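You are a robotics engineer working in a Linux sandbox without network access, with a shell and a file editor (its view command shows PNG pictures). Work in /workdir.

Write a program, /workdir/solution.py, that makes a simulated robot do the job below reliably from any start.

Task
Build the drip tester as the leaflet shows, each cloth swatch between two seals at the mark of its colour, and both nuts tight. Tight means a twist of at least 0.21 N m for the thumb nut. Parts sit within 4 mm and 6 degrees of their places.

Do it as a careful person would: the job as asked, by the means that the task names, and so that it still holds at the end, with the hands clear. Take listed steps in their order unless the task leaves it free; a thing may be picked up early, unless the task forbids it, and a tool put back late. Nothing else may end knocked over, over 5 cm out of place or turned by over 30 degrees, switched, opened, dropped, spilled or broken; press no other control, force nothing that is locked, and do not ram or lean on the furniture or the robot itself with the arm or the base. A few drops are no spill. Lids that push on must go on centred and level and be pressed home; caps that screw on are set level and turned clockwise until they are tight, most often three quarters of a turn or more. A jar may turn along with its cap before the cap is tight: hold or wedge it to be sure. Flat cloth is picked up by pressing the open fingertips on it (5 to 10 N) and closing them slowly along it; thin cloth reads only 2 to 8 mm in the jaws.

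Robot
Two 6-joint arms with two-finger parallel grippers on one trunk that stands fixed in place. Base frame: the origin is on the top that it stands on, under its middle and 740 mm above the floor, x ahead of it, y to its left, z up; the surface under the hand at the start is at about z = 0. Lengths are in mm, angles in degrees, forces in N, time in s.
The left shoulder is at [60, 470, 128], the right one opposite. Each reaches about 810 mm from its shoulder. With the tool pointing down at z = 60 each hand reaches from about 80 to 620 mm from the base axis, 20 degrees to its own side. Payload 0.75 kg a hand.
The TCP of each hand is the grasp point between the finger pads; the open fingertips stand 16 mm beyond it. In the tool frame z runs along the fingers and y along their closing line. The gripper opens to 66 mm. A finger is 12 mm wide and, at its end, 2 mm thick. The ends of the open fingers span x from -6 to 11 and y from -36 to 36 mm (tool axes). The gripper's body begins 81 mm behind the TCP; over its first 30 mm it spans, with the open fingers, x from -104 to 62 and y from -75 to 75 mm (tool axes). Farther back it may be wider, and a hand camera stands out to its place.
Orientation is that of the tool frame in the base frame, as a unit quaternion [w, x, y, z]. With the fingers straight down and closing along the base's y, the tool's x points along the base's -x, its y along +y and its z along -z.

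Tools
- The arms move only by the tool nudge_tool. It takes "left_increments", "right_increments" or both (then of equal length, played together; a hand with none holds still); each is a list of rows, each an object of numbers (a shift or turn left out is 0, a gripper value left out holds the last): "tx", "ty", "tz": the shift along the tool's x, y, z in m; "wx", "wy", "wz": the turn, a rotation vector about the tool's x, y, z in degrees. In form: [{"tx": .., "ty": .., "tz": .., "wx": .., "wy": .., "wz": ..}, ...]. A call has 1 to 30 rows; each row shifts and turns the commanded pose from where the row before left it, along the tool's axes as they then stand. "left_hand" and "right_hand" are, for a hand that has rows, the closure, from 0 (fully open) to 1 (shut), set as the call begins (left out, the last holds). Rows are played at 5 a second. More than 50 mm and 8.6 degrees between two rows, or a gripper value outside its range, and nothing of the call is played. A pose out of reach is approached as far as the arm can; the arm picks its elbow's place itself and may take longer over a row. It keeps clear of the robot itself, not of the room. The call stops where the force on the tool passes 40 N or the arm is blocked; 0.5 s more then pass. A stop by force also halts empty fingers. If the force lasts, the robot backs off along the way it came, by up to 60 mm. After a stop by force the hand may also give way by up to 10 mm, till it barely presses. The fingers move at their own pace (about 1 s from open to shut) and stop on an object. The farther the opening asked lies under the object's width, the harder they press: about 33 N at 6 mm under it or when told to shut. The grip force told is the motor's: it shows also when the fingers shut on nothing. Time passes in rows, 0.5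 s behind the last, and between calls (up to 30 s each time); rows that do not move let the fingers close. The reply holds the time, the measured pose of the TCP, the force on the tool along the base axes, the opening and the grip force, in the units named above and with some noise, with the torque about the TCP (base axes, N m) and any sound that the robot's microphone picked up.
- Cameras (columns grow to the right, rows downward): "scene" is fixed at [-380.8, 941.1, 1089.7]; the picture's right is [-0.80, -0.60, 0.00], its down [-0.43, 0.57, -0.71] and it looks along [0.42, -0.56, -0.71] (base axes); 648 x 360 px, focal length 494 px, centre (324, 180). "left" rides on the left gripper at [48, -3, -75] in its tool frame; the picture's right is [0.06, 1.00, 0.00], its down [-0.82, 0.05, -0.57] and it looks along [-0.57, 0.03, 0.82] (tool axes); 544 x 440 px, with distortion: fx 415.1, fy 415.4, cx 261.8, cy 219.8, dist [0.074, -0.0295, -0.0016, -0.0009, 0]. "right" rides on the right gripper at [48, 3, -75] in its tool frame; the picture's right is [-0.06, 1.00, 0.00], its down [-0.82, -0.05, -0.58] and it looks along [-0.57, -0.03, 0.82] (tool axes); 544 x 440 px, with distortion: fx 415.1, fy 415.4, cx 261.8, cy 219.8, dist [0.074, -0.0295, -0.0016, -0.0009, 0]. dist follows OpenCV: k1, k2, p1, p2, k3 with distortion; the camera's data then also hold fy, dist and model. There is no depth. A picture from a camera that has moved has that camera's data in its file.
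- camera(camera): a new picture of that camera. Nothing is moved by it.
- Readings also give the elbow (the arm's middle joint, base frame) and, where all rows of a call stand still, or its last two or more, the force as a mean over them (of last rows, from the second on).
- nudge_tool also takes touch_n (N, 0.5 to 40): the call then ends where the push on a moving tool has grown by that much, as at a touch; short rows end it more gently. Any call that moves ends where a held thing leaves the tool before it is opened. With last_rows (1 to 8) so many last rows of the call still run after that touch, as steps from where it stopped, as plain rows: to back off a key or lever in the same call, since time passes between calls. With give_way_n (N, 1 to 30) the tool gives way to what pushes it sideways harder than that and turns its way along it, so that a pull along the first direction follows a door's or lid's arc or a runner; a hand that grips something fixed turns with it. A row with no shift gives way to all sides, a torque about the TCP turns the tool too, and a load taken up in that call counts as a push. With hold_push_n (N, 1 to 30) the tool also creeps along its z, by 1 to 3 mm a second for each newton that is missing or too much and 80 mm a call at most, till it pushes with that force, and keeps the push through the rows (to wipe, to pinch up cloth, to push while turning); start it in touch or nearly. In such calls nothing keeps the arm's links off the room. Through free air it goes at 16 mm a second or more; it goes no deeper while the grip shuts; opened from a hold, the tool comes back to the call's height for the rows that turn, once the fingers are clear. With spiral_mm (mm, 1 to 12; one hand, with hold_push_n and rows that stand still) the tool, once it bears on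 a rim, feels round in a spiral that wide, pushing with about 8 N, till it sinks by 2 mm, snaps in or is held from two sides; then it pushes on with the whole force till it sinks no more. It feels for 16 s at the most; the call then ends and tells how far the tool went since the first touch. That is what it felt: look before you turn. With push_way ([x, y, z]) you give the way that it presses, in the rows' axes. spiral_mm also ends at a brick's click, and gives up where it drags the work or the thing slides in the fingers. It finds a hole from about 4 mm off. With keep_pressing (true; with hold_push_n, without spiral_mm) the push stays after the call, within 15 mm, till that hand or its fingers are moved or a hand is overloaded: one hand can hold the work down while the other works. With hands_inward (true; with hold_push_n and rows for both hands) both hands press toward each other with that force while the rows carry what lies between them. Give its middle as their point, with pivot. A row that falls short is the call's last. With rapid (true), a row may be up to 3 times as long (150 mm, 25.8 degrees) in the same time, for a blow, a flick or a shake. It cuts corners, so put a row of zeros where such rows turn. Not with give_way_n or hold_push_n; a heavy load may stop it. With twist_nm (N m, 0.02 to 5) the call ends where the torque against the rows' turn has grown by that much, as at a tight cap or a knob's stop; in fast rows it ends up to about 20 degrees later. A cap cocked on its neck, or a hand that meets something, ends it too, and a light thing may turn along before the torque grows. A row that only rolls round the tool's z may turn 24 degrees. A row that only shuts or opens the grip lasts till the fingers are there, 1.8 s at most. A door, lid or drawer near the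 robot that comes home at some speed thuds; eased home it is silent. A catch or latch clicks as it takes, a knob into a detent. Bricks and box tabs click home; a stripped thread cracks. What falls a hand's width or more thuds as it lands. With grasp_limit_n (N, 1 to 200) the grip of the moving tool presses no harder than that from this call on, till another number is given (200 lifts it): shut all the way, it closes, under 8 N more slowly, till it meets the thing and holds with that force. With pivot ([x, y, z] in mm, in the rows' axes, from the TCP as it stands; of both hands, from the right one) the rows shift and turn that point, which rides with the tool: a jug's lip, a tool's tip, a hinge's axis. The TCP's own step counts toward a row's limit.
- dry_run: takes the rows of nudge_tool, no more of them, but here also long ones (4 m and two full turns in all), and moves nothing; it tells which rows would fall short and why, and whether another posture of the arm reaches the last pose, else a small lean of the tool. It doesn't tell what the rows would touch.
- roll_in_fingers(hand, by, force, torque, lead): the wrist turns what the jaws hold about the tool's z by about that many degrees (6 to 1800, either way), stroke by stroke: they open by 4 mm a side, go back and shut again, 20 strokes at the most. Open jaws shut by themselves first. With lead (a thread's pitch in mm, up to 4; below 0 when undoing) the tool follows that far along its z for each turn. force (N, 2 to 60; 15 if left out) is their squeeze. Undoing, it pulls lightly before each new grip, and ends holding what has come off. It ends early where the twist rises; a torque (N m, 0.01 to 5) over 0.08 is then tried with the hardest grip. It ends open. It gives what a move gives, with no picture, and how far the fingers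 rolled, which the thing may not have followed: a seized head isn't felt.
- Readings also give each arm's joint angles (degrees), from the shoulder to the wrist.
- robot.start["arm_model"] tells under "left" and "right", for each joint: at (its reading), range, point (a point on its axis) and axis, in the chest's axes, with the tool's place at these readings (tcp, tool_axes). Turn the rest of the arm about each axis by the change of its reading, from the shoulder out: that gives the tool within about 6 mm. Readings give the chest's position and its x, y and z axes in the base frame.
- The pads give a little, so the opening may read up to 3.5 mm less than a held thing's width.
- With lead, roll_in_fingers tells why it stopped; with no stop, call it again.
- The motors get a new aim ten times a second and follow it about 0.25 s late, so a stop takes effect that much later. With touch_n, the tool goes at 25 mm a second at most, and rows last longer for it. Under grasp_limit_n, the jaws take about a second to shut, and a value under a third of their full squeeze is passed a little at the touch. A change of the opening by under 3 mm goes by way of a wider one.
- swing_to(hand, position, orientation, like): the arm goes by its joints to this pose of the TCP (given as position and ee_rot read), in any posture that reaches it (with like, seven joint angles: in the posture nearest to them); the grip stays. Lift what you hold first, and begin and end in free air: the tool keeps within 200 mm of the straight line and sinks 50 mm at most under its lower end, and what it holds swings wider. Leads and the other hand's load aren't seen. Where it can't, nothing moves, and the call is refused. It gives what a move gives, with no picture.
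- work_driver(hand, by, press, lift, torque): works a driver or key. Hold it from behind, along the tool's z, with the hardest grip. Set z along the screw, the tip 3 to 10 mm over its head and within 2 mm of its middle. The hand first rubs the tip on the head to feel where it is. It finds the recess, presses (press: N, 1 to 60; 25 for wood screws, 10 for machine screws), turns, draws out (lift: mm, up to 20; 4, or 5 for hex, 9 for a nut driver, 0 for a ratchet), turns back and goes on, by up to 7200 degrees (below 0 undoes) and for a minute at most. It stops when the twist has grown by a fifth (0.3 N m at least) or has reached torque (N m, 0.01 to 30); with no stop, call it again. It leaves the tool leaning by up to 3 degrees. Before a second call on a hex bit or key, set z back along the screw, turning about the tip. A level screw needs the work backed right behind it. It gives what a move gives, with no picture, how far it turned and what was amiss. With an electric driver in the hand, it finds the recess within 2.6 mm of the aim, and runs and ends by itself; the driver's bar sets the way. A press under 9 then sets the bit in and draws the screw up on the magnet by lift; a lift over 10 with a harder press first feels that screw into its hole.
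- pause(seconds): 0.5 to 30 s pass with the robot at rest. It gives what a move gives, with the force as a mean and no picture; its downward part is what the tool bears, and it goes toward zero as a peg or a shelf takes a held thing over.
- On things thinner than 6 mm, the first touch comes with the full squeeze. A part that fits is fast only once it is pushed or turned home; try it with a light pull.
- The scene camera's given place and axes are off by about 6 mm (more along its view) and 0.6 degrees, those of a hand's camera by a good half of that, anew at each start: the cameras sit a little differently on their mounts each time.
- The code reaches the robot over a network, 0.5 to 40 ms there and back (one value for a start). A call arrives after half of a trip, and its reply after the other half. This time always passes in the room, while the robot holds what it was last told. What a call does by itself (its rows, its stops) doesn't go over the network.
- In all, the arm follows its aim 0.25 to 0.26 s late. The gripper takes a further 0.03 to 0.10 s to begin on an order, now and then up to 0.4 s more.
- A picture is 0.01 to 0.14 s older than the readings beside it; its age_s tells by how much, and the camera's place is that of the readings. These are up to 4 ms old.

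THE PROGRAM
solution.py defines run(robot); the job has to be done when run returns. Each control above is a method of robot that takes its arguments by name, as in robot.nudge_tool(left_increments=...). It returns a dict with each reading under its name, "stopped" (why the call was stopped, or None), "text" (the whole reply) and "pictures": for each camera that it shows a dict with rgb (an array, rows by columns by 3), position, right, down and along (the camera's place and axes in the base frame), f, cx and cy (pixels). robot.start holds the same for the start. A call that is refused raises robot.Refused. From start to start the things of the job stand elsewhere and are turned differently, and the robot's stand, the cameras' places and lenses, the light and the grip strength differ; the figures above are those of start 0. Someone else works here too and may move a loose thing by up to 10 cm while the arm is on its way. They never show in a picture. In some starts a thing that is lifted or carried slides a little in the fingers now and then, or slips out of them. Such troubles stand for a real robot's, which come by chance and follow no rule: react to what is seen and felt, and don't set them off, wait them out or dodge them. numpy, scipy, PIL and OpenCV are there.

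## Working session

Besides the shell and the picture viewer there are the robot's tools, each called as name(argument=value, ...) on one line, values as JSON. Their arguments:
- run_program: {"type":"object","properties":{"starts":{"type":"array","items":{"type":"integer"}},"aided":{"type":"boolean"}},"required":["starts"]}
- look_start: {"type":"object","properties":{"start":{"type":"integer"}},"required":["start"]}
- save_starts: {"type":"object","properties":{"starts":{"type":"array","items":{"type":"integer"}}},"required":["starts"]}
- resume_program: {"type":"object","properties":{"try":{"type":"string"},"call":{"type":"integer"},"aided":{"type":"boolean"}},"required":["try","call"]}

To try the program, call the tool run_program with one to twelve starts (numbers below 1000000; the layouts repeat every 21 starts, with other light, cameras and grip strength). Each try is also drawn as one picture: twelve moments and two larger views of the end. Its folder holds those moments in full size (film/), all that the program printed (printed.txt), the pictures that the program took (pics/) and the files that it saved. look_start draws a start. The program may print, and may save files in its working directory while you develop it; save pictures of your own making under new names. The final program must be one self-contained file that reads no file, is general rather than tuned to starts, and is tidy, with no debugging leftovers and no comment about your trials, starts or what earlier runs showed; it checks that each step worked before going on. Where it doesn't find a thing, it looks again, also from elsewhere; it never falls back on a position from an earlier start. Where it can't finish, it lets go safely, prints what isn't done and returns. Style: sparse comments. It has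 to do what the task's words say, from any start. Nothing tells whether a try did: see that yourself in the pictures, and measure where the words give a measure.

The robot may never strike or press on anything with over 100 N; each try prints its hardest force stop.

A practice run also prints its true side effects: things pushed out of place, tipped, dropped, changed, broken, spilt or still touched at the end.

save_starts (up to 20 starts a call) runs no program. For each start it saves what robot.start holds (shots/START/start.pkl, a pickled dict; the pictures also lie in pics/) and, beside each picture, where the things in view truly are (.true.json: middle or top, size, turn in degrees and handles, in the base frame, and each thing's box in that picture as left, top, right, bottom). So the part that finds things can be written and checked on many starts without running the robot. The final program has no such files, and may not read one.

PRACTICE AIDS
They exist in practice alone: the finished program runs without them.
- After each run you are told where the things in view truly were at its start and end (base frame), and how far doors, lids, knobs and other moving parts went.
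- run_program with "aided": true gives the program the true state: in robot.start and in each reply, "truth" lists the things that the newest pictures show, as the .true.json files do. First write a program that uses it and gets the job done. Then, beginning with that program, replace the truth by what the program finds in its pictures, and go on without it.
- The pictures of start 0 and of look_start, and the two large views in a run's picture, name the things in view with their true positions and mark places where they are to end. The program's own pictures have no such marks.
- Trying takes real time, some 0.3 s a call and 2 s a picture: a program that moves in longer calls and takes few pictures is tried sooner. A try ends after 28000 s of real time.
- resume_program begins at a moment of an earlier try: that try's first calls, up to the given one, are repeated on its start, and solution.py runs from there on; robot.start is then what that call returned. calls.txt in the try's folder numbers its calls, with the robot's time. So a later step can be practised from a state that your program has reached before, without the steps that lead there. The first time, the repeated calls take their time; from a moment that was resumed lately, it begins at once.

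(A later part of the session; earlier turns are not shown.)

```bash
cd /workdir; cat src/d_vision.py
```

```text
# ---------------------------------------------------------------- pictures

# For each material, the least and the most of log(red/green), log(blue/green) and log(brightness),
# with the table's colour as the unit.
TONES = np.array([
    [[-0.03, -0.08, -1.2], [0.04, 0.04, 0.4]],  # TABLE
    [[-0.14, 0.08, -0.5], [-0.04, 0.26, 0.8]],  # WHITE
    [[-0.20, -0.03, -4.0], [0.04, 0.30, -0.88]],  # BLACK
    [[-0.15, 0.17, -1.0], [-0.08, 0.27, -0.22]],  # GREY
    [[-3.00, 0.00, -2.5], [-0.34, 0.40, 0.3]],  # TEAL
    [[0.38, -2.00, -2.0], [2.00, 0.10, 0.5]],  # ORANGE
    [[-1.00, 0.60, -2.0], [0.20, 3.00, 0.3]],  # BLUE
    [[0.00, -4.00, -2.2], [0.40, -0.45, 0.4]],  # YELLOW
    [[-0.08, -4.00, -2.5], [0.50, -0.25, 0.6]],  # BRASS
    [[-0.40, 0.08, -1.1], [-0.15, 0.36, 0.3]],  # GLASS
    [[0.11, -0.45, -1.2], [0.35, -0.08, 0.3]],  # WOOD
    [[-0.16, 0.08, -0.8], [-0.04, 0.30, 0.8]],  # STEEL
    [[-0.16, -0.08, -1.5], [0.06, 0.28, 0.8]],  # MIRROR
    [[-0.25, -0.20, -4.0], [0.20, 0.35, -0.35]],  # BORE
    [[-9.00, -9.00, -9.0], [9.00, 9.00, 9.0]],  # VAGUE
    [[-9.00, -9.00, -9.0], [9.00, 9.00, 9.0]],  # BACKDROP
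], np.float32)
TONE_BLUR = np.array([0.04, 0.05, 0.25], np.float32)
ALIKE = np.all((TONES.mean(1)[:, None] > TONES[:, 0]) & (TONES.mean(1)[:, None] < TONES[:, 1]), axis=2)
DISTINCT = ~(ALIKE | ALIKE.T)
DISTINCT[BACKDROP, BLACK:GLASS] = DISTINCT[BLACK:GLASS, BACKDROP] = True
BORDER = 12


def tones(colours, table):
    red, green, blue = np.moveaxis(np.log(colours * (200 / table).astype(np.float32) + 10), -1, 0)
    return red - green, blue - green, (red + green + blue) / 3 - np.float32(np.log(210))


def table_colour(colours, guess):
    """The colour of those pixels that share the guess's hue, if there are enough of them."""
    red, blue, bright = tones(colours, guess)
    table = (np.abs(red) < 0.04) & (np.abs(blue) < 0.06) & (bright > -0.8)
    return np.median(colours[table], axis=0) if table.mean() > 0.05 else guess


class View:
    """A hand's picture, freed of distortion, with the readings that go with it."""

    def __init__(self, picture, arm):
        self.arm, self.q, self.width = arm, arm.q, arm.width
        self.lens = np.array([[picture["f"], 0, picture["cx"]], [0, picture["fy"], picture["cy"]], [0, 0, 1]])
        self.size = np.array(picture["rgb"].shape[1::-1])
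        maps = cv2.initUndistortRectifyMap(self.lens, np.array(picture["dist"]), None, self.lens,
                                           tuple(self.size.tolist()), cv2.CV_32FC1)
        rgb = cv2.remap(np.ascontiguousarray(picture["rgb"]), *maps, cv2.INTER_CUBIC, borderMode=cv2.BORDER_REPLICATE)
        self.image = cv2.GaussianBlur(rgb.astype(np.float32), (0, 0), 0.7)
        self.suits = None

    def grade(self, table):
        """Works out how well each pixel suits each material, from 0 to 255."""
        blue = self.image[..., 2:]
        glare = np.where((self.image > 250) & (blue <= 250), np.maximum(self.image, blue * table / table[2]), self.image)
        plain, unclipped = tones(self.image, table), tones(glare, table)
        self.suits = np.empty((len(TONES), *self.image.shape[:2]), np.uint8)
        for material, (low, high) in enumerate(TONES):
            channels = unclipped if material == TABLE else plain
            off = [np.maximum(a - c, c - b) / blur for c, a, b, blur in zip(channels, low, high, TONE_BLUR)]
            self.suits[material] = 255 * np.clip(1 - np.maximum(np.maximum(off[0], off[1]), off[2]), 0, 1)

    def frozen(self):
        """A copy whose camera stays where it is now believed to be."""
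        view = copy.copy(self)
        view.arm = types.SimpleNamespace(camera=self.arm.camera, fingers=self.arm.fingers, camera_motion=0)
        return view

    def suit(self, materials, pixels):
        u, v = (np.clip(pixels[..., k] + 0.5, 0, self.size[k] - 1).astype(int) for k in (0, 1))
        return self.suits[materials, v, u] / np.float32(255)

    def shows(self, pixels):
        return np.all((pixels > BORDER) & (pixels < self.size - BORDER), axis=-1)

    def project(self, camera, points):
        local = (points - camera[:3, 3]) @ camera[:3, :3]
        return (local @ self.lens.T)[..., :2] / np.maximum(local[..., 2:], 1)

    def trace(self, camera, points, tangents):
        """The pixels of edge samples and the edges' normals there."""
        pixels = self.project(camera, points)
        along = self.project(camera, points + 0.1 * tangents) - pixels
        return pixels, np.c_[along[:, 1], -along[:, 0]] / (norm(along, axis=1)[:, None] + 1e-12)

    def rays(self, camera, pixels):
        rays = np.c_[pixels, np.ones(len(pixels))] @ inv(self.lens).T @ camera[:3, :3].T
        return rays / norm(rays, axis=1)[:, None]

    def dropped(self, pixels, height):
        """Where the pixels' rays meet a level plane."""
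        camera = self.arm.camera
        rays = self.rays(camera, pixels)
        return camera[:3, 3] + rays * ((camera[2, 3] - height) / np.maximum(-rays[:, 2:], 0.05))

    def rates(self, camera, points, normals):
        """How far a twist moves each point's pixel along its normal."""
        local = (points - camera[:3, 3]) @ camera[:3, :3]
        depth = np.maximum(local[:, 2:], 1)
        across = normals * np.diag(self.lens)[:2] / depth
        shift = np.c_[across, -(across * local[:, :2] / depth).sum(1)] @ camera[:3, :3].T
        return np.c_[shift, np.cross(points, shift)]

    def search(self, pixels, normals, sides, radius):
        """The offset of the likeliest edge along each normal, and how far it is to be trusted."""
        offsets = np.arange(-np.ceil(radius) - 4.5, np.ceil(radius) + 4.6, 0.5)
        spots = (pixels[:, None] + offsets[:, None] * normals[:, None]).astype(np.float32)
        colours = cv2.remap(self.image, spots[..., 0], spots[..., 1], cv2.INTER_CUBIC, borderMode=cv2.BORDER_REPLICATE)
        slope = norm(colours[:, 9:-7] - colours[:, 7:-9], axis=2)
        before, middle, after = slope[:, :-2], slope[:, 1:-1], slope[:, 2:]
        first, second = (0.1 + 0.9 * self.suit(sides[:, [k]], spots) for k in (0, 1))
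        beside = first[:, 4:-14] * second[:, 14:-4]
        trust = (np.clip((middle - 2.5) / 7, 0, 1) * ((middle >= before) & (middle > after))
                 * np.maximum(first[:, 4:-14], first[:, :-18]) * np.maximum(second[:, 14:-4], second[:, 18:]))
        offsets = offsets[9:-9]
        merit = trust * np.sqrt((beside + 0.2) * np.minimum(middle, 50)) * np.exp(-(offsets / radius)**2)
        best = np.arange(len(pixels)), merit.argmax(1)
        bend = np.minimum(before[best] - 2 * middle[best] + after[best], -1e-6)
        return offsets[best[1]] + np.clip(0.25 * (before[best] - after[best]) / bend, -0.5, 0.5), trust[best]


def visible_edges(view, camera, scene, everywhere=False):
    """Points, tangents and the materials to either side of the edges that the scene's first shape shows."""
    shape, pose = scene[0]
    points, tangents = shape.edges(apply(inv(pose), camera[:3, 3]))
    places = apply(pose, points)
    pixels, normals = view.trace(camera, places, tangents @ pose[:3, :3].T)
    keep = np.flatnonzero(((places - camera[:3, 3]) @ camera[:3, 2] > 30) & (view.shows(pixels) | everywhere))
    keep = keep[np.linspace(0, len(keep) - 1, min(len(keep), 500)).astype(int)]
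    beside = np.vstack([pixels[keep] + offset * normals[keep] for offset in (-2, -0.15, 0.15, 2)])
    ranges, materials, owners = (a.reshape(4, -1) for a in cast(scene, camera[:3, 3], view.rays(camera, beside)))
    beyond = ranges[1:3] - norm(places[keep] - camera[:3, 3], axis=1)
    seen = (beyond.max(0) > -1.5) & np.any((owners[1:3] == 0) & (beyond > -12) & (beyond < 3), axis=0)
    seen &= (materials[0] == materials[1]) & (materials[2] == materials[3]) & np.all(materials != VAGUE, axis=0)
    return points[keep[seen]], tangents[keep[seen]], materials[1:3, seen].T


# ------------------------------------------------------------------ belief

class Belief:
    """A Kalman filter over the arms' errors and the poses of the things."""

    def __init__(self):
        self.x, self.cov = np.zeros(0), np.zeros((0, 0))

    def add(self, sigmas):
        self.x = np.r_[self.x, np.zeros(len(sigmas))]
        self.cov = block_diag(self.cov, np.diag(np.square(sigmas)))
        return slice(len(self.x) - len(sigmas), len(self.x))

    def loosen(self, slot, sigmas, keep=1.0):
        self.x[slot] *= keep
        self.cov[slot] *= keep
        self.cov[:, slot] *= keep
        self.cov[slot, slot] += np.diag(np.square(sigmas))


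class Thing:
    """A thing on the table, in a hand or on the base: `parent` is None, the arm or the base.

    It is `askew` if it need not lie flat on the table; `views` are the pictures of it since it fell.
    """

    def __init__(self, belief, kind):
        self.belief, self.kind, self.slot = belief, kind, belief.add(np.zeros(6))
        self.parent, self.anchor, self.offset = None, frame(), frame()
        self.lost, self.askew, self.agreement, self.credit, self.views = False, False, 0.0, 0.0, []

    def put(self, parent, anchor, offset, sigmas):
        """The sigmas tell how far it may be shifted along and turned about the anchor's axes."""
        self.parent, self.anchor, self.offset = parent, anchor, offset
        self.belief.loosen(self.slot, sigmas, keep=0)

    def set_loose(self, lost):
        """Leaves it where it is believed to be, but no longer as part of a hand or the base."""
        pose = self.pose
        anchor = frame(pose[:3, 3] * [1, 1, not lost])
        self.put(None, anchor, frame() if lost else inv(anchor) @ pose, [2, 2, 2, 3, 3, 3])
        self.lost, self.askew, self.views = lost, True, []

    @property
    def centre(self):
        return apply(self.pose, self.kind.shape.centre)

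    @property
    def doubtful(self):
        return 0 < len(self.views) < 3 and not self.lost

    @property
    def root(self):
        return self.parent.root if isinstance(self.parent, Thing) else self

    @property
    def hinge(self):
        own = stepped(self.anchor, self.belief.x[self.slot])
        return self.parent.pose @ own if self.parent else own

    @property
    def pose(self):
        return self.hinge @ self.offset

    def motion(self):
        """Columns: the twist that each entry of the belief gives it."""
        motion = self.parent.motion() if self.parent else np.zeros((6, len(self.belief.x)))
        motion[:, self.slot] += twists(self.hinge)
        return motion


class Hand:
    """Where a hand and its camera truly are, given the readings of the joints."""

    SLACK = np.array([0.7, 0.7, 0.7, 0.2, 0.2, 0.2])

    def __init__(self, belief, name):
        self.belief, self.name = belief, name
        self.joints = belief.add([1.5, 1, 1, 2.2, 1.6, 2.2, 0.15, 0.3, 0.5, 0.5])
        self.flange = belief.add([0.7, 0.7, 0.7, 0.3, 0.3, 0.3])
        self.slack = belief.add(self.SLACK)
        self.mount = belief.add([2.5, 2.5, 4.5, 0.25, 0.25, 0.25])
        self.q, self.last_seen, self.width, self.table, self.held = np.zeros(6), np.zeros(6), OPEN, None, None

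    def bends(self, q):
        """How the joints' zero errors and their give under the arm's weight add to the readings."""
        return np.c_[np.eye(6), np.diag(gravity(self.name, q))[:, 1:5]]

    def pose_at(self, q):
        x = self.belief.x
        return stepped(forward(self.name, q + self.bends(q) @ x[self.joints]), x[self.flange] + x[self.slack])

    def joints_for(self, pose):
        """The readings at which the tool truly has this pose, or None."""
        x = self.belief.x
        q = inverse(self.name, pose @ inv(stepped(frame(), x[self.flange] + x[self.slack])))
        return None if q is None else q - self.bends(q - x[self.joints][:6]) @ x[self.joints]

    @property
    def pose(self):
        return self.pose_at(self.q)

    @property
    def camera(self):
        return self.pose @ stepped(MOUNT[self.name], self.belief.x[self.mount])

    def motion(self):
        motion, bends = np.zeros((6, len(self.belief.x))), self.bends(self.q)
        motion[:, self.joints] = joint_twists(self.name, self.q + bends @ self.belief.x[self.joints]) @ bends
        motion[:, self.flange] = motion[:, self.slack] = twists(self.pose)
        return motion

    @property
    def camera_motion(self):
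        motion = self.motion()
        motion[:, self.mount] = twists(self.camera)
        return motion

    @property
    def fingers(self):
        pose = self.pose
        return [(shape, pose @ frame([0, side * self.width / 2, 0])) for side, shape in FINGERS.items()]

    def age(self):
        """What the model of the arm misses stays much the same only over short moves."""
        keep = 0.98 * np.exp(-norm(self.q - self.last_seen) / 40)
        self.belief.loosen(self.slack, self.SLACK * np.sqrt(1 - keep**2), keep)
        self.last_seen = self.q


class Fit:
    """Moves the belief till a thing's edges lie on those in a picture."""

    def __init__(self, view, thing, alone=False):
        self.view, self.thing, self.belief = view, thing, thing.belief
        self.prior = self.belief.x.copy()
        self.link = thing.motion() - (0 if alone else view.arm.camera_motion)
        self.gain = self.belief.cov @ self.link.T
        self.spread = self.link @ self.gain
        self.information, self.pull = np.zeros((6, 6)), np.zeros(6)
        self.agreement = self.count = self.met = self.tried = 0
        self.unsettled = self.spread

    def placed(self, edges):
        camera, pose = self.view.arm.camera, self.thing.pose
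        points = apply(pose, edges[0])
        return (camera, points, *self.view.trace(camera, points, edges[1] @ pose[:3, :3].T))

    def slide(self, edges):
        """Tries all likely shifts in the picture, takes the best and gives its score."""
        keep = np.flatnonzero(DISTINCT[tuple(edges[2].T)])
        if len(keep) < 6:
            return 0.0
        edges = [a[keep[::len(keep) // 90 + 1]] for a in edges]
        view, sides = self.view, edges[2]
        camera, points, pixels, normals = self.placed(edges)
        middle = points[np.argsort(norm(pixels - view.size / 2, axis=1))[:len(points) // 2]].mean(0)
        rates = view.rates(camera, np.array([middle, middle]), np.eye(2))
        scatter = rates @ self.spread @ rates.T + 0.01 * np.eye(2)
        ways = self.gain @ rates.T @ inv(scatter)
        self.unsettled = self.spread - self.link @ ways @ rates @ self.spread
        variances, axes = np.linalg.eigh(scatter)
        sigmas = np.minimum(np.sqrt(variances), 120)
        step = max(1.5, np.sqrt(sigmas.prod() / 80))
        grid = np.array(list(itertools.product(*(np.arange(-n, n + 1) * step for n in (3.5 * sigmas / step).round()))))
        oddness = norm(grid / np.maximum(sigmas, step / 2), axis=1)
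        shifts, oddness = grid[oddness < 3.6] @ axes.T, oddness[oddness < 3.6]
        moves = np.array([twist[:3] + np.cross(twist[3:], points) for twist in (self.link @ ways).T])
        spots = view.project(camera, points + np.tensordot(shifts, moves, 1))
        reach = max(3, step) * normals
        match = view.suit(sides[:, 0], spots - reach) * view.suit(sides[:, 1], spots + reach)
        scores = np.where(view.shows(spots), match, 0.2).mean(1) * (1 - 0.01 * oddness**2)
        self.belief.x = self.prior + ways @ shifts[scores.argmax()]
        return scores.max()

    def settle(self, edges):
        if len(edges[0]) < 6:
            self.agreement = self.count = self.met = self.tried = 0
            return
        view, sides = self.view, edges[2]
        telling = DISTINCT[tuple(sides.T)]
        camera, points, pixels, normals = self.placed(edges)
        noise = np.hypot(0.5, 0.25 * view.lens[0, 0] / norm(points - camera[:3, 3], axis=1))
        rates = view.rates(camera, points, normals)
        doubt = np.sqrt(np.abs((rates @ self.unsettled * rates).sum(1)).max())
        least = 2.2 * np.median(noise) + 0.7
        for radius in np.geomspace(np.clip(2.5 * doubt, least + 1.5, 16), least, 5):
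            offsets, trust = view.search(pixels, normals, sides, radius)
            weights = (trust * np.where(telling, 1, 0.4 * min(1, 4 / radius)**2) * view.shows(pixels)
                       / (1 + (2 * offsets / radius)**2)**2 / noise**2 * min(0.5, 40 / len(points)))
            self.information = rates.T @ (rates * weights[:, None])
            pull = rates.T @ (weights * offsets) + self.information @ self.link @ (self.belief.x - self.prior)
            self.pull = np.linalg.solve(np.eye(6) + self.information @ self.spread, pull)
            self.belief.x = self.prior + self.gain @ self.pull
            camera, points, pixels, normals = self.placed(edges)
            rates = view.rates(camera, points, normals)
        offsets, trust = view.search(pixels, normals, sides, least)
        met = (trust > 0.25) & (np.abs(offsets) < 0.8 * least)
        self.count, self.met, self.tried = telling.sum(), met.sum(), len(met)
        self.agreement = np.sum(telling & met) / max(self.count, 1)
        self.unsettled = np.linalg.solve(np.eye(6) + self.spread @ self.information, self.spread)

    def evidence(self):
        """Edges that were found count for the fit, the others against it."""
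        return self.met - TWO_FACED.get(self.thing.kind, 0.5) * self.tried

    def surprise(self):
        """How many sigmas the fit lies from what was believed."""
        return np.sqrt(abs(self.pull @ self.spread @ self.pull))

    def vagueness(self):
        """How well the fit tells where the thing is, seen from the camera."""
        rates = np.c_[np.eye(3), np.cross(self.thing.pose[:3, 3], np.eye(3))]
        return np.sqrt(np.linalg.eigvalsh(rates @ self.unsettled @ rates.T).max())

    def accept(self):
        learnt = np.linalg.solve(np.eye(6) + self.information @ self.spread, self.information)
        cov = self.belief.cov - self.gain @ learnt @ self.gain.T
        self.belief.cov = (cov + cov.T) / 2
        self.thing.agreement, self.thing.lost = self.agreement, False

    def reject(self):
        self.belief.x = self.prior.copy()
```

```bash
cd /workdir; cat src/e_world.py
```

```text
# ------------------------------------------------------------------- world

LEANS = (15, 35, 70)
ASKEW = np.array([6, 6, 3, 5, 5, 6])


def on_sight(eye, point, height):
    """Where the line from the eye through a point has this height."""
    return eye + (point - eye) * (eye[2] - height) / (eye[2] - point[2])


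class World:
    """The things that have been seen so far."""

    def __init__(self):
        self.belief, self.things, self.spare, self.table = Belief(), [], None, None
        self.surveyed, self.wariness, self.failed, self.seats = False, 0.0, [], []

    def all_of(self, kind):
        return [thing for thing in self.things if thing.kind is kind]

    def missing(self):
        return [kind for kind in KINDS if sum(not thing.lost for thing in self.all_of(kind)) < kind.count]

    def astray(self, kind):
        """Whether a part of this kind has gone from its place, and may now lie on its side."""
        return self.surveyed and kind.width > 0 and any(thing.lost for thing in self.all_of(kind))

    def fallen(self, kind):
        """Whether a part of this kind has gone that may now lie anyhow and on anything."""
        return self.astray(kind) and any(thing.lost and thing.askew for thing in self.all_of(kind))

    def scene(self, view, first=None):
        shown = [first] * (first is not None) + [
            t for t in self.things if t is not first and (not t.root.lost or first and t.root is first.root)]
        return [(thing.kind.shape, thing.pose) for thing in shown] + view.arm.fingers + FIXTURES + [(self.table, frame())]

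    def edges(self, view, thing):
        """The edges that a thing shows, with those of all that is built on it, in its own frame."""
        pieces = []
        for member in [thing] + [t for t in self.things if t.root is thing and t is not thing]:
            points, tangents, sides = visible_edges(view, view.arm.camera, self.scene(view, member))
            relative = inv(thing.pose) @ member.pose
            pieces.append((apply(relative, points), tangents @ relative[:3, :3].T, sides))
        return [np.vstack(piece) for piece in zip(*pieces)]

    def insight(self, view, q, thing):
        """How much of a thing's outline, in its worst direction, the camera would see at these joint readings."""
        before, view.arm.q = view.arm.q, q
        _, tangents, sides = self.edges(view, thing)
        view.arm.q = before
        level = tangents[DISTINCT[tuple(sides.T)], :2]
        return np.linalg.eigvalsh(level.T @ level)[0]

    def calibrate(self, arm, views):
        """Finds the table's colour and, from the fingers' outline, how the camera sits on its mount."""
        colours = np.vstack([view.image[::6, ::6].reshape(-1, 3) for view in views])
        warm = (colours[:, 1] > 70) & (colours[:, 0] > 1.12 * colours[:, 2])
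        arm.table = table_colour(colours, np.median(colours[warm if warm.mean() > 0.2 else ...], axis=0))
        blend = copy.copy(views[0])
        blend.image = np.median([view.image for view in views], axis=0)
        blend.grade(arm.table)
        pieces = [line(*(FINGER_OUTLINE[[k, k + 1]] + [0, views[0].width / 2, 0])[::side] * [1, side, 1], spacing)
                  for side in ENDS for k, spacing in ((0, 1.5), (2, 0.7), (3, 1.5))]
        points, tangents = (np.vstack(a) for a in zip(*pieces))
        edges = points, tangents, np.tile([MIRROR, BLACK], (len(points), 1))
        fingers = Thing(self.belief, None)
        fingers.put(arm, frame(), frame(), np.zeros(6))
        trials = []
        for depth in (0, -5, 5, -10, 10, -15, 15):
            self.belief.x[arm.mount] = [0, 0, depth, 0, 0, 0]
            fit = Fit(blend, fingers)
            fit.slide(edges)
            fit.settle(edges)
            fit.settle(edges)
            trials.append((fit.agreement - 0.005 * abs(depth), fit, self.belief.x))
            fit.reject()
        _, fit, found = max(trials, key=lambda trial: trial[0])
        self.belief.x = found
        if fit.agreement > 0.5:
            fit.accept()
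        else:
            self.belief.x[arm.mount] = 0

    def see(self, view, sought=()):
        """Brings the belief up to date with a picture, and looks for what is sought or missing."""
        arm = view.arm
        arm.q, arm.width = view.q, view.width
        arm.age()
        arm.table = (arm.table + table_colour(view.image[::6, ::6].reshape(-1, 3), arm.table)) / 2
        view.grade(arm.table)
        for thing in self.things:
            thing.agreement = None
            self.belief.loosen(thing.slot, self.freedom(thing) * (0.12 if thing is arm.held else 0.015 + 0.4 * (thing.kind is LEAFLET)))
        camera = arm.camera
        shown = {thing: view.shows(view.project(camera, apply(thing.pose, thing.kind.shape.cloud))).sum()
                 / norm(thing.pose[:3, 3] - camera[:3, 3]) for thing in self.things if not thing.root.lost}
        for thing in sorted(shown, key=lambda t: (t is not arm.held, t.kind is LEAFLET, t.root is not t, -shown[t])):
            if shown[thing] and not thing.root.lost and norm(thing.pose[:3, 3] - camera[:3, 3]) < 650 + thing.kind.high[0]:
                self.track(view, thing)
                if thing.doubtful:
                    self.reconsider(view, thing)
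        self.discover(view, [kind for kind in KINDS if kind in sought or kind in self.missing()])
        view.suits = None

    def freedom(self, thing):
        """How far a thing may have been knocked, along and about the axes of its anchor."""
        turn = int(1 < tipping(thing.offset) < 179 or not thing.kind.round)
        if isinstance(thing.parent, Hand):
            return np.array([4, 0.7, 4, 1.5, 8, 2])
        if thing.parent:
            return np.array([2, 2, 1.5, 1.5, 1.5, turn])
        if thing.askew or thing.kind is FUNNEL:
            return ASKEW
        return np.array([6, 6, 0, 0, 0, 3 * turn])

    def match(self, view, thing, edges):
        fit = Fit(view, thing, alone=thing.kind is LEAFLET)
        before = view.project(view.arm.camera, apply(thing.pose, edges[0]))
        fit.slide(edges)
        fit.settle(edges)
        if np.abs(view.project(view.arm.camera, apply(thing.pose, edges[0])) - before).max() > 5:
            fit.settle(self.edges(view, thing))
        return fit

    def track(self, view, thing):
        """Fits a thing where it is believed to be; only a clearly better fit may move it farther."""
        edges = self.edges(view, thing)
        if DISTINCT[tuple(edges[2].T)].sum() < 8:
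            return
        fit = self.match(view, thing, edges)
        tight = fit.agreement if fit.count >= 8 and fit.surprise() < 5 else 0
        if tight >= 0.85:
            return fit.accept()
        found, cov = self.belief.x, self.belief.cov.copy()
        large = not (thing.kind.round or thing.parent)
        for leeway in (1, 5) if large else (1,):
            fit.reject()
            self.belief.loosen(thing.slot, self.freedom(thing) * leeway)
            loose = self.match(view, thing, edges)
            telling = loose.count >= 50 and loose.agreement >= 0.75 and loose.vagueness() < 2 if large else loose.count >= 14
            if telling and loose.agreement >= max(0.6, tight + 0.12):
                return loose.accept()
        self.belief.x, self.belief.cov = found, cov
        if tight >= 0.5:
            return fit.accept()
        fit.reject()
        thing.agreement = fit.agreement
        near = np.median(norm(apply(thing.pose, edges[0]) - view.arm.camera[:3, 3], axis=1)) < 500
        if not thing.parent and near and fit.agreement < 0.3 and (large or self.exposure(view, thing) > 0.3):
            filling = self.filling(view, thing)
            mirrors_table = thing.kind is SLEEVE and filling > 0.55
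            thing.lost = bool(fit.count >= (60 if large else 20) and not mirrors_table or fit.count >= 14 and filling < 0.25)

    def reconsider(self, view, thing):
        """Chooses anew how a fallen thing lies, by this picture and the earlier ones together."""
        kind, askew, agreement, eye = thing.kind, thing.askew, thing.agreement, view.arm.camera[:3, 3]
        if self.exposure(view, thing) < 0.4 or any(norm(eye - other.arm.camera[:3, 3]) < 45 for other in thing.views):
            return
        thing.lost = thing.askew = True
        level = frame(thing.pose[:3, 3] * [1, 1, 0], rot_z(heading(thing.pose[:3, 0]))), frame(), [8, 8, 0, 0, 0, 3]
        seeds = [(thing.hinge, thing.offset, ASKEW)] + (self.round_seeds(view, kind, thing.centre) if kind.round else [level])
        if not self.adopt(view, kind, seeds, np.logical_or(*self.unexplained(view))) and (agreement is None or agreement > 0.5):
            thing.lost, thing.askew, thing.agreement = False, askew, agreement

    def hiding(self, eye, point):
        """How much of the ground round a point is hidden from an eye."""
        rays = point + circle(0, 0, 20, 0)[0] - eye
        lengths = norm(rays, axis=1)
        scene = [(t.kind.shape, t.pose) for t in self.things if not t.root.lost and not isinstance(t.parent, Hand)]
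        return np.mean(cast(scene + FIXTURES, eye, rays / lengths[:, None])[0] < lengths - 45)

    def unexplained(self, view):
        """The pixels that should show the bare table, and those that don't look as they should."""
        camera, (width, height) = view.arm.camera, view.size
        pixels = np.mgrid[1.5:width:4, 1.5:height:4].T
        scene = self.scene(view)
        ranges, materials, owners = cast(scene, camera[:3, 3], view.rays(camera, pixels.reshape(-1, 2)))
        printed = np.array([shape is LEAFLET.shape for shape, _ in scene])[owners]
        expected = cv2.resize(np.where((ranges > 700) | printed, VAGUE, materials).reshape(pixels.shape[:2]).astype(np.uint8),
                              (width, height), interpolation=cv2.INTER_NEAREST)
        odd = (np.take_along_axis(view.suits, expected[None], 0)[0] < 128).astype(np.uint8)
        return (cv2.erode((expected == TABLE).astype(np.uint8), np.ones((5, 5))) > 0,
                cv2.morphologyEx(odd, cv2.MORPH_OPEN, np.ones((5, 5))) > 0)

    def discover(self, view, kinds):
        bare, odd = self.unexplained(view) if kinds else (None, None)
        for kind in kinds:
            while kind.round or kind in self.missing():
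                where = bare | odd if self.fallen(kind) else bare
                if not any(self.adopt(view, kind, seeds, where) for seeds in self.candidates(view, kind, where)):
                    break
                bare, odd = self.unexplained(view)

    def candidates(self, view, kind, where):
        """For each patch of the kind's colour, poses from which to start a fit."""
        eye, size, fallen = view.arm.camera[:3, 3], kind.high - kind.low, self.fallen(kind)
        patches = cv2.morphologyEx(((view.suits[kind.colour] > 128) & where).astype(np.uint8), cv2.MORPH_OPEN, np.ones((2, 2)))
        _, labels, stats, _ = cv2.connectedComponentsWithStats(cv2.morphologyEx(patches, cv2.MORPH_CLOSE, np.ones((3, 3))))
        by_table = cv2.dilate(view.suits[TABLE], np.ones((7, 7))) > 200

        def dropped(mask, height):
            return view.dropped(np.argwhere(mask)[:, ::-1], height)

        for seat in self.seats:
            if fallen and seat.kind is kind and not seat.thing and view.shows(view.project(view.arm.camera, seat.pose[:3, 3])):
                yield [(seat.pose, frame(), ASKEW / 2)]
        for label in 1 + np.argsort(-stats[1:, cv2.CC_STAT_AREA])[:8]:
            if stats[label, cv2.CC_STAT_AREA] < 25:
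                break
            patch = labels == label
            level = kind.middle(0) if kind.round else 7 * (kind is not LEAFLET)
            middle = dropped(patch, level).mean(0)
            area = stats[label, cv2.CC_STAT_AREA] * (norm(middle - eye) / view.lens[0, 0])**2
            if area < 0.15 * min(size[0] * size[1], 40000) or area > (4 + 4 * fallen) * size[0] * max(size[1:]):
                continue
            if kind.round:
                yield self.round_seeds(view, kind, middle)
            else:
                yield [seed for floor in ((0, 10, 25, 50, 80, 110) if fallen else (0,)) for seed in self.straight_seeds(
                    kind, on_sight(eye, middle, level + floor), dropped(patch & by_table, level + floor), floor)]

    def floors(self, view, kind, middle, rise):
        """The heights of the surfaces that may bear a thing whose middle, `rise` above them, is seen at `middle`."""
        heights, above = np.arange(4, 280, 4), 1e5 * UP
        rays = (on_sight(view.arm.camera[:3, 3], middle, heights[:, None, None] + rise)
                + circle(0, 0, 0.4 * kind.width, 0)[0][::3] - above)
        scene = [(thing.kind.shape, thing.pose) for thing in self.things if not thing.root.lost and not isinstance(thing.parent, Hand)]
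        rays /= norm(rays, axis=2, keepdims=True)
        tops = (above[2] + rays[..., 2] * cast(scene, above, rays.reshape(-1, 3))[0].reshape(rays.shape[:2])).max(1)
        return list(tops[np.abs(tops - heights) <= 2])

    def round_seeds(self, view, kind, middle):
        seeds, fallen = [], self.fallen(kind)
        rests = kind.rests if self.astray(kind) else kind.rests[:kind is FUNNEL]
        for tipped in (0, *rests, *LEANS * fallen):
            sideways, rise, sigma = 0 < tipped < 180, kind.middle(tipped), 5 + 0.15 * kind.height
            others = self.floors(view, kind, middle, rise) if fallen else [SEAL.height] * (kind is FUNNEL and not tipped)
            for floor in [0, *others]:
                free = bool(floor or tipped in LEANS or kind is FUNNEL)
                place = on_sight(view.arm.camera[:3, 3], middle, floor + rise) - rise * UP
                sigmas = [sigma, sigma, 2.5 * free, (2 + 3 * fallen) * free, (4 + 3 * fallen) * free, 10 * sideways]
                seeds += [(frame(place, rot_z(yaw)), kind.resting(tipped), sigmas)
                          for yaw in range(0, 360, 20 if tipped > 45 else 60)[:None if sideways else 1]]
        return seeds

    def straight_seeds(self, kind, middle, rim, floor):
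        """Lays a long side of the kind along the straightest stretches of the patch's rim."""
        seeds = []
        for _ in range(2):
            if len(rim) < 20:
                break
            normals = np.array([rot_z(angle)[1] for angle in range(0, 180, 2)])
            levels = ((rim - middle) @ normals.T / 4).round()
            tallies = [np.unique(column, return_counts=True) for column in levels.T]
            best = np.argmax([counts.max() for _, counts in tallies])
            on_line = np.abs(levels[:, best] - tallies[best][0][tallies[best][1].argmax()]) < 1.5
            inward = normals[best] * np.sign((middle - rim[on_line].mean(0)) @ normals[best])
            along = rim[on_line] @ np.cross(inward, UP)
            centre = (rim[on_line][along.argmin()] + rim[on_line][along.argmax()]) / 2 - kind.low[1] * inward
            sigma = max(2 * kind.high[0] - np.ptp(along), 0) / 5 + 5
            sigmas = [sigma, 5, 10, 8, 6, 3] if floor else [sigma, 5, 0, 0, 0, 3]
            seeds += [(frame([*centre[:2], floor], rot_z(heading(inward) - 90 + flip)), frame(), sigmas)
                      for flip in ((0, 180) if kind is BASE else (0,))]
            rim = rim[~on_line]
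        return seeds

    def adopt(self, view, kind, seeds, where):
        """Takes the best of the seeds for a thing of this kind, if the pictures bear it out."""
        if not seeds:
            return False
        lost, fallen = [thing for thing in self.all_of(kind) if thing.lost], self.fallen(kind)
        self.spare = self.spare or Thing(self.belief, kind)
        thing = min(lost, key=lambda t: norm(t.pose[:3, 3] - seeds[0][0][:3, 3])) if lost else self.spare
        thing.kind = kind
        earlier = thing.views[-2:] if norm((thing.pose - seeds[0][0])[:2, 3]) < 40 + kind.height / 2 else []
        before = self.belief.x.copy(), self.belief.cov.copy(), thing.anchor, thing.offset, thing.lost
        trials = []
        for anchor, offset, sigmas in seeds:
            thing.put(None, anchor, offset, np.multiply(sigmas, [1, 1, 0, 0, 0, 0]))
            trials.append((self.slid(view, thing), thing.hinge, offset, sigmas))
        fits, families = [], collections.Counter()
        for score, anchor, offset, sigmas in sorted(trials, key=lambda trial: -trial[0] - 0.1 * (trial[3][2] < 1)):
            family = round(tipping(offset)), round(anchor[2, 3]), heading(anchor[:3, 0]) // 90 * fallen
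            if score > 0.3 and families[family] < 3 - 2 * fallen and families.total() < 3 + 12 * self.astray(kind):
                families[family] += 1
                thing.put(None, anchor, offset, np.maximum(sigmas, [15, 15, 0, 0, 0, 0]))
                fit = self.settled(view, thing)
                if self.convincing(view, fit, where):
                    merit = self.merit(fit, earlier) + 0.1 * (sigmas[2] < 1)
                    fits += [(merit, thing.hinge, offset, sigmas)] * (not fallen or self.borne(thing))
        if not fits:
            self.belief.x, self.belief.cov, thing.anchor, thing.offset, thing.lost = before
            return False
        _, anchor, offset, sigmas = max(fits, key=lambda fit: fit[0])
        thing.put(None, anchor, offset, np.multiply(sigmas, [0, 0, 1, 1, 1, 4]) + [60, 60, 0, 0, 0, 0])
        thing.askew, upset = bool(sigmas[2]), fallen or self.surveyed and tipping(offset) > 0
        self.settled(view, thing, alone=kind is LEAFLET).accept()
        thing.views = (earlier + [view.frozen()]) * bool(upset)
        if thing is self.spare:
            self.things.append(thing)
            self.spare = None
        return True

    def slid(self, view, thing):
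        raised = thing.hinge[2, 3] > 10
        scene = self.scene(view, thing) if raised else [(thing.kind.shape, thing.pose), (self.table, frame())]
        return Fit(view, thing, alone=True).slide(visible_edges(view, view.arm.camera, scene, everywhere=True))

    def settled(self, view, thing, alone=True):
        fit = Fit(view, thing, alone)
        if thing.kind.round or not alone:
            fit.unsettled = fit.spread * 1e-4
        for _ in range(1 + alone):
            fit.settle(self.edges(view, thing))
        return fit

    def merit(self, fit, earlier):
        """How well a fit does in its own picture and, carried on from there, in earlier ones."""
        fits, thing = [fit], fit.thing
        for view in earlier:
            fits[-1].accept()
            thing.lost = True
            self.belief.loosen(thing.slot, [1.5, 1.5, 0, 0, 0, 0])
            fits.append(self.match(view, thing, self.edges(view, thing)))
        return np.mean([fit.agreement + fit.evidence() / 200 * thing.kind.round for fit in fits])

    def borne(self, thing):
        """Whether a thing can lie like this: at rest on the table, or against something else."""
        points = apply(thing.pose, thing.kind.shape.cloud)
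        lowest = points[:, 2].min()
        resting = lowest < 6 and min(abs(tipping(thing.pose) - rest) for rest in (0, *thing.kind.rests)) < 10
        gaps = [outside(other.kind.planes, apply(inv(other.pose), points)).min() for other in self.things if other is not thing]
        gaps += [norm((points - pose[:3, 3])[:, :2], axis=1).min() - shape.points[:, 0].max() for shape, pose in FIXTURES]
        return bool(lowest > -7 and (resting or min(gaps) < 6))

    def convincing(self, view, fit, where):
        thing, kind, fallen = fit.thing, fit.thing.kind, self.fallen(fit.thing.kind)
        if fit.agreement < (0.6 if fallen else 0.7) or fit.count < 12 or fit.vagueness() > 3.5:
            return False
        needed = 0.1 if kind is LEAFLET else 0.6 if kind.round and not self.astray(kind) else 0.35
        centre = thing.centre
        crowded = norm(centre[:2]) < 55 or not fallen and any(
            outside(other.kind.planes, apply(inv(other.pose), [centre]))[0] < -3
            for other in self.things if not other.lost and not other.parent)
        reach = min(norm(centre - shoulder) for shoulder in SHOULDER.values())
        placed = self.on_table(centre, 10 if fallen else 25) and (thing.pose[0, 1] > 0.8 if kind is LEAFLET else reach < 650)
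        return (placed and not crowded and self.exposure(view, thing) > needed + self.wariness
                and self.filling(view, thing) > 0.5 + self.wariness and (not fallen or self.filling(view, thing, where) > 0.3))

    def exposure(self, view, thing):
        """The share of a thing's edges that is in the picture and not hidden by something else."""
        seen = visible_edges(view, view.arm.camera, self.scene(view, thing))[0]
        whole = visible_edges(view, view.arm.camera, [(thing.kind.shape, thing.pose), (self.table, frame())], everywhere=True)[0]
        return len(seen) / max(len(whole), 1)

    def filling(self, view, thing, where=None):
        """How well the pixels that the thing covers have its colours; with `where`, only those in that mask count for it."""
        camera = view.arm.camera
        corners = np.clip(view.project(camera, apply(thing.pose, thing.kind.shape.cloud)), BORDER, view.size - BORDER)
        pixels = np.stack(np.meshgrid(*np.linspace(corners.min(0), corners.max(0), 24).T), -1).reshape(-1, 2).astype(int)
        _, materials, owners = cast(self.scene(view, thing), camera[:3, 3], view.rays(camera, pixels))
        own = (owners == 0) & (materials != MIRROR)
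        counted = own if where is None else own & where[pixels[:, 1], pixels[:, 0]]
        return view.suit(materials[counted], pixels[counted]).sum() / max(own.sum(), 1)

    def on_table(self, points, margin):
        return outside(self.table.prisms[0][0], np.atleast_2d(points) * [1, 1, 0] - 100 * UP).max() < -margin

    def outline_table(self, views):
        corners = []
        for view in views:
            view.arm.q = view.q
            view.grade(view.arm.table)
            bare = cv2.erode((view.suits[TABLE] > 240).astype(np.uint8), np.ones((5, 5)))
            _, labels, stats, _ = cv2.connectedComponentsWithStats(bare)
            pixels = np.argwhere((bare > 0) & (stats[labels, cv2.CC_STAT_AREA] > 8000))[::7, ::-1]
            spots = view.dropped(pixels, 0)
            corners.append(spots[norm(spots - view.arm.camera[:3, 3], axis=1) < 700])
            view.suits = None
        outline = cv2.boxPoints(cv2.minAreaRect(np.vstack(corners)[:, :2].astype(np.float32)))
        self.table = convex(np.array([[x, y, z] for x, y in outline for z in (-200, -0.05)]), TABLE)

    @property
    def wall(self):
        """The plane of the table's far edge."""
        return max(self.table.prisms[0][0], key=lambda plane: plane[0])[None]

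    def survey(self, views):
        """Finds the table and what is on it; that also shows the arms' errors, and so the table's true outline."""
        self.outline_table(views)
        for self.wariness, order in ((0.2, 1), (0.1, -1), (0.0, 1)):
            for view in views[::order]:
                self.see(view, KINDS)
                for thing in self.things:
                    thing.credit += 0 if thing.agreement is None else thing.agreement - 0.65
                self.things = [thing for thing in self.things if thing.credit > -1.5]
        found = sorted((thing for thing in self.things if not thing.lost), key=lambda thing: -thing.credit)
        self.things = [thing for kind in KINDS for thing in [t for t in found if t.kind is kind][:kind.count]]
        self.outline_table(views)
        self.surveyed = True
```

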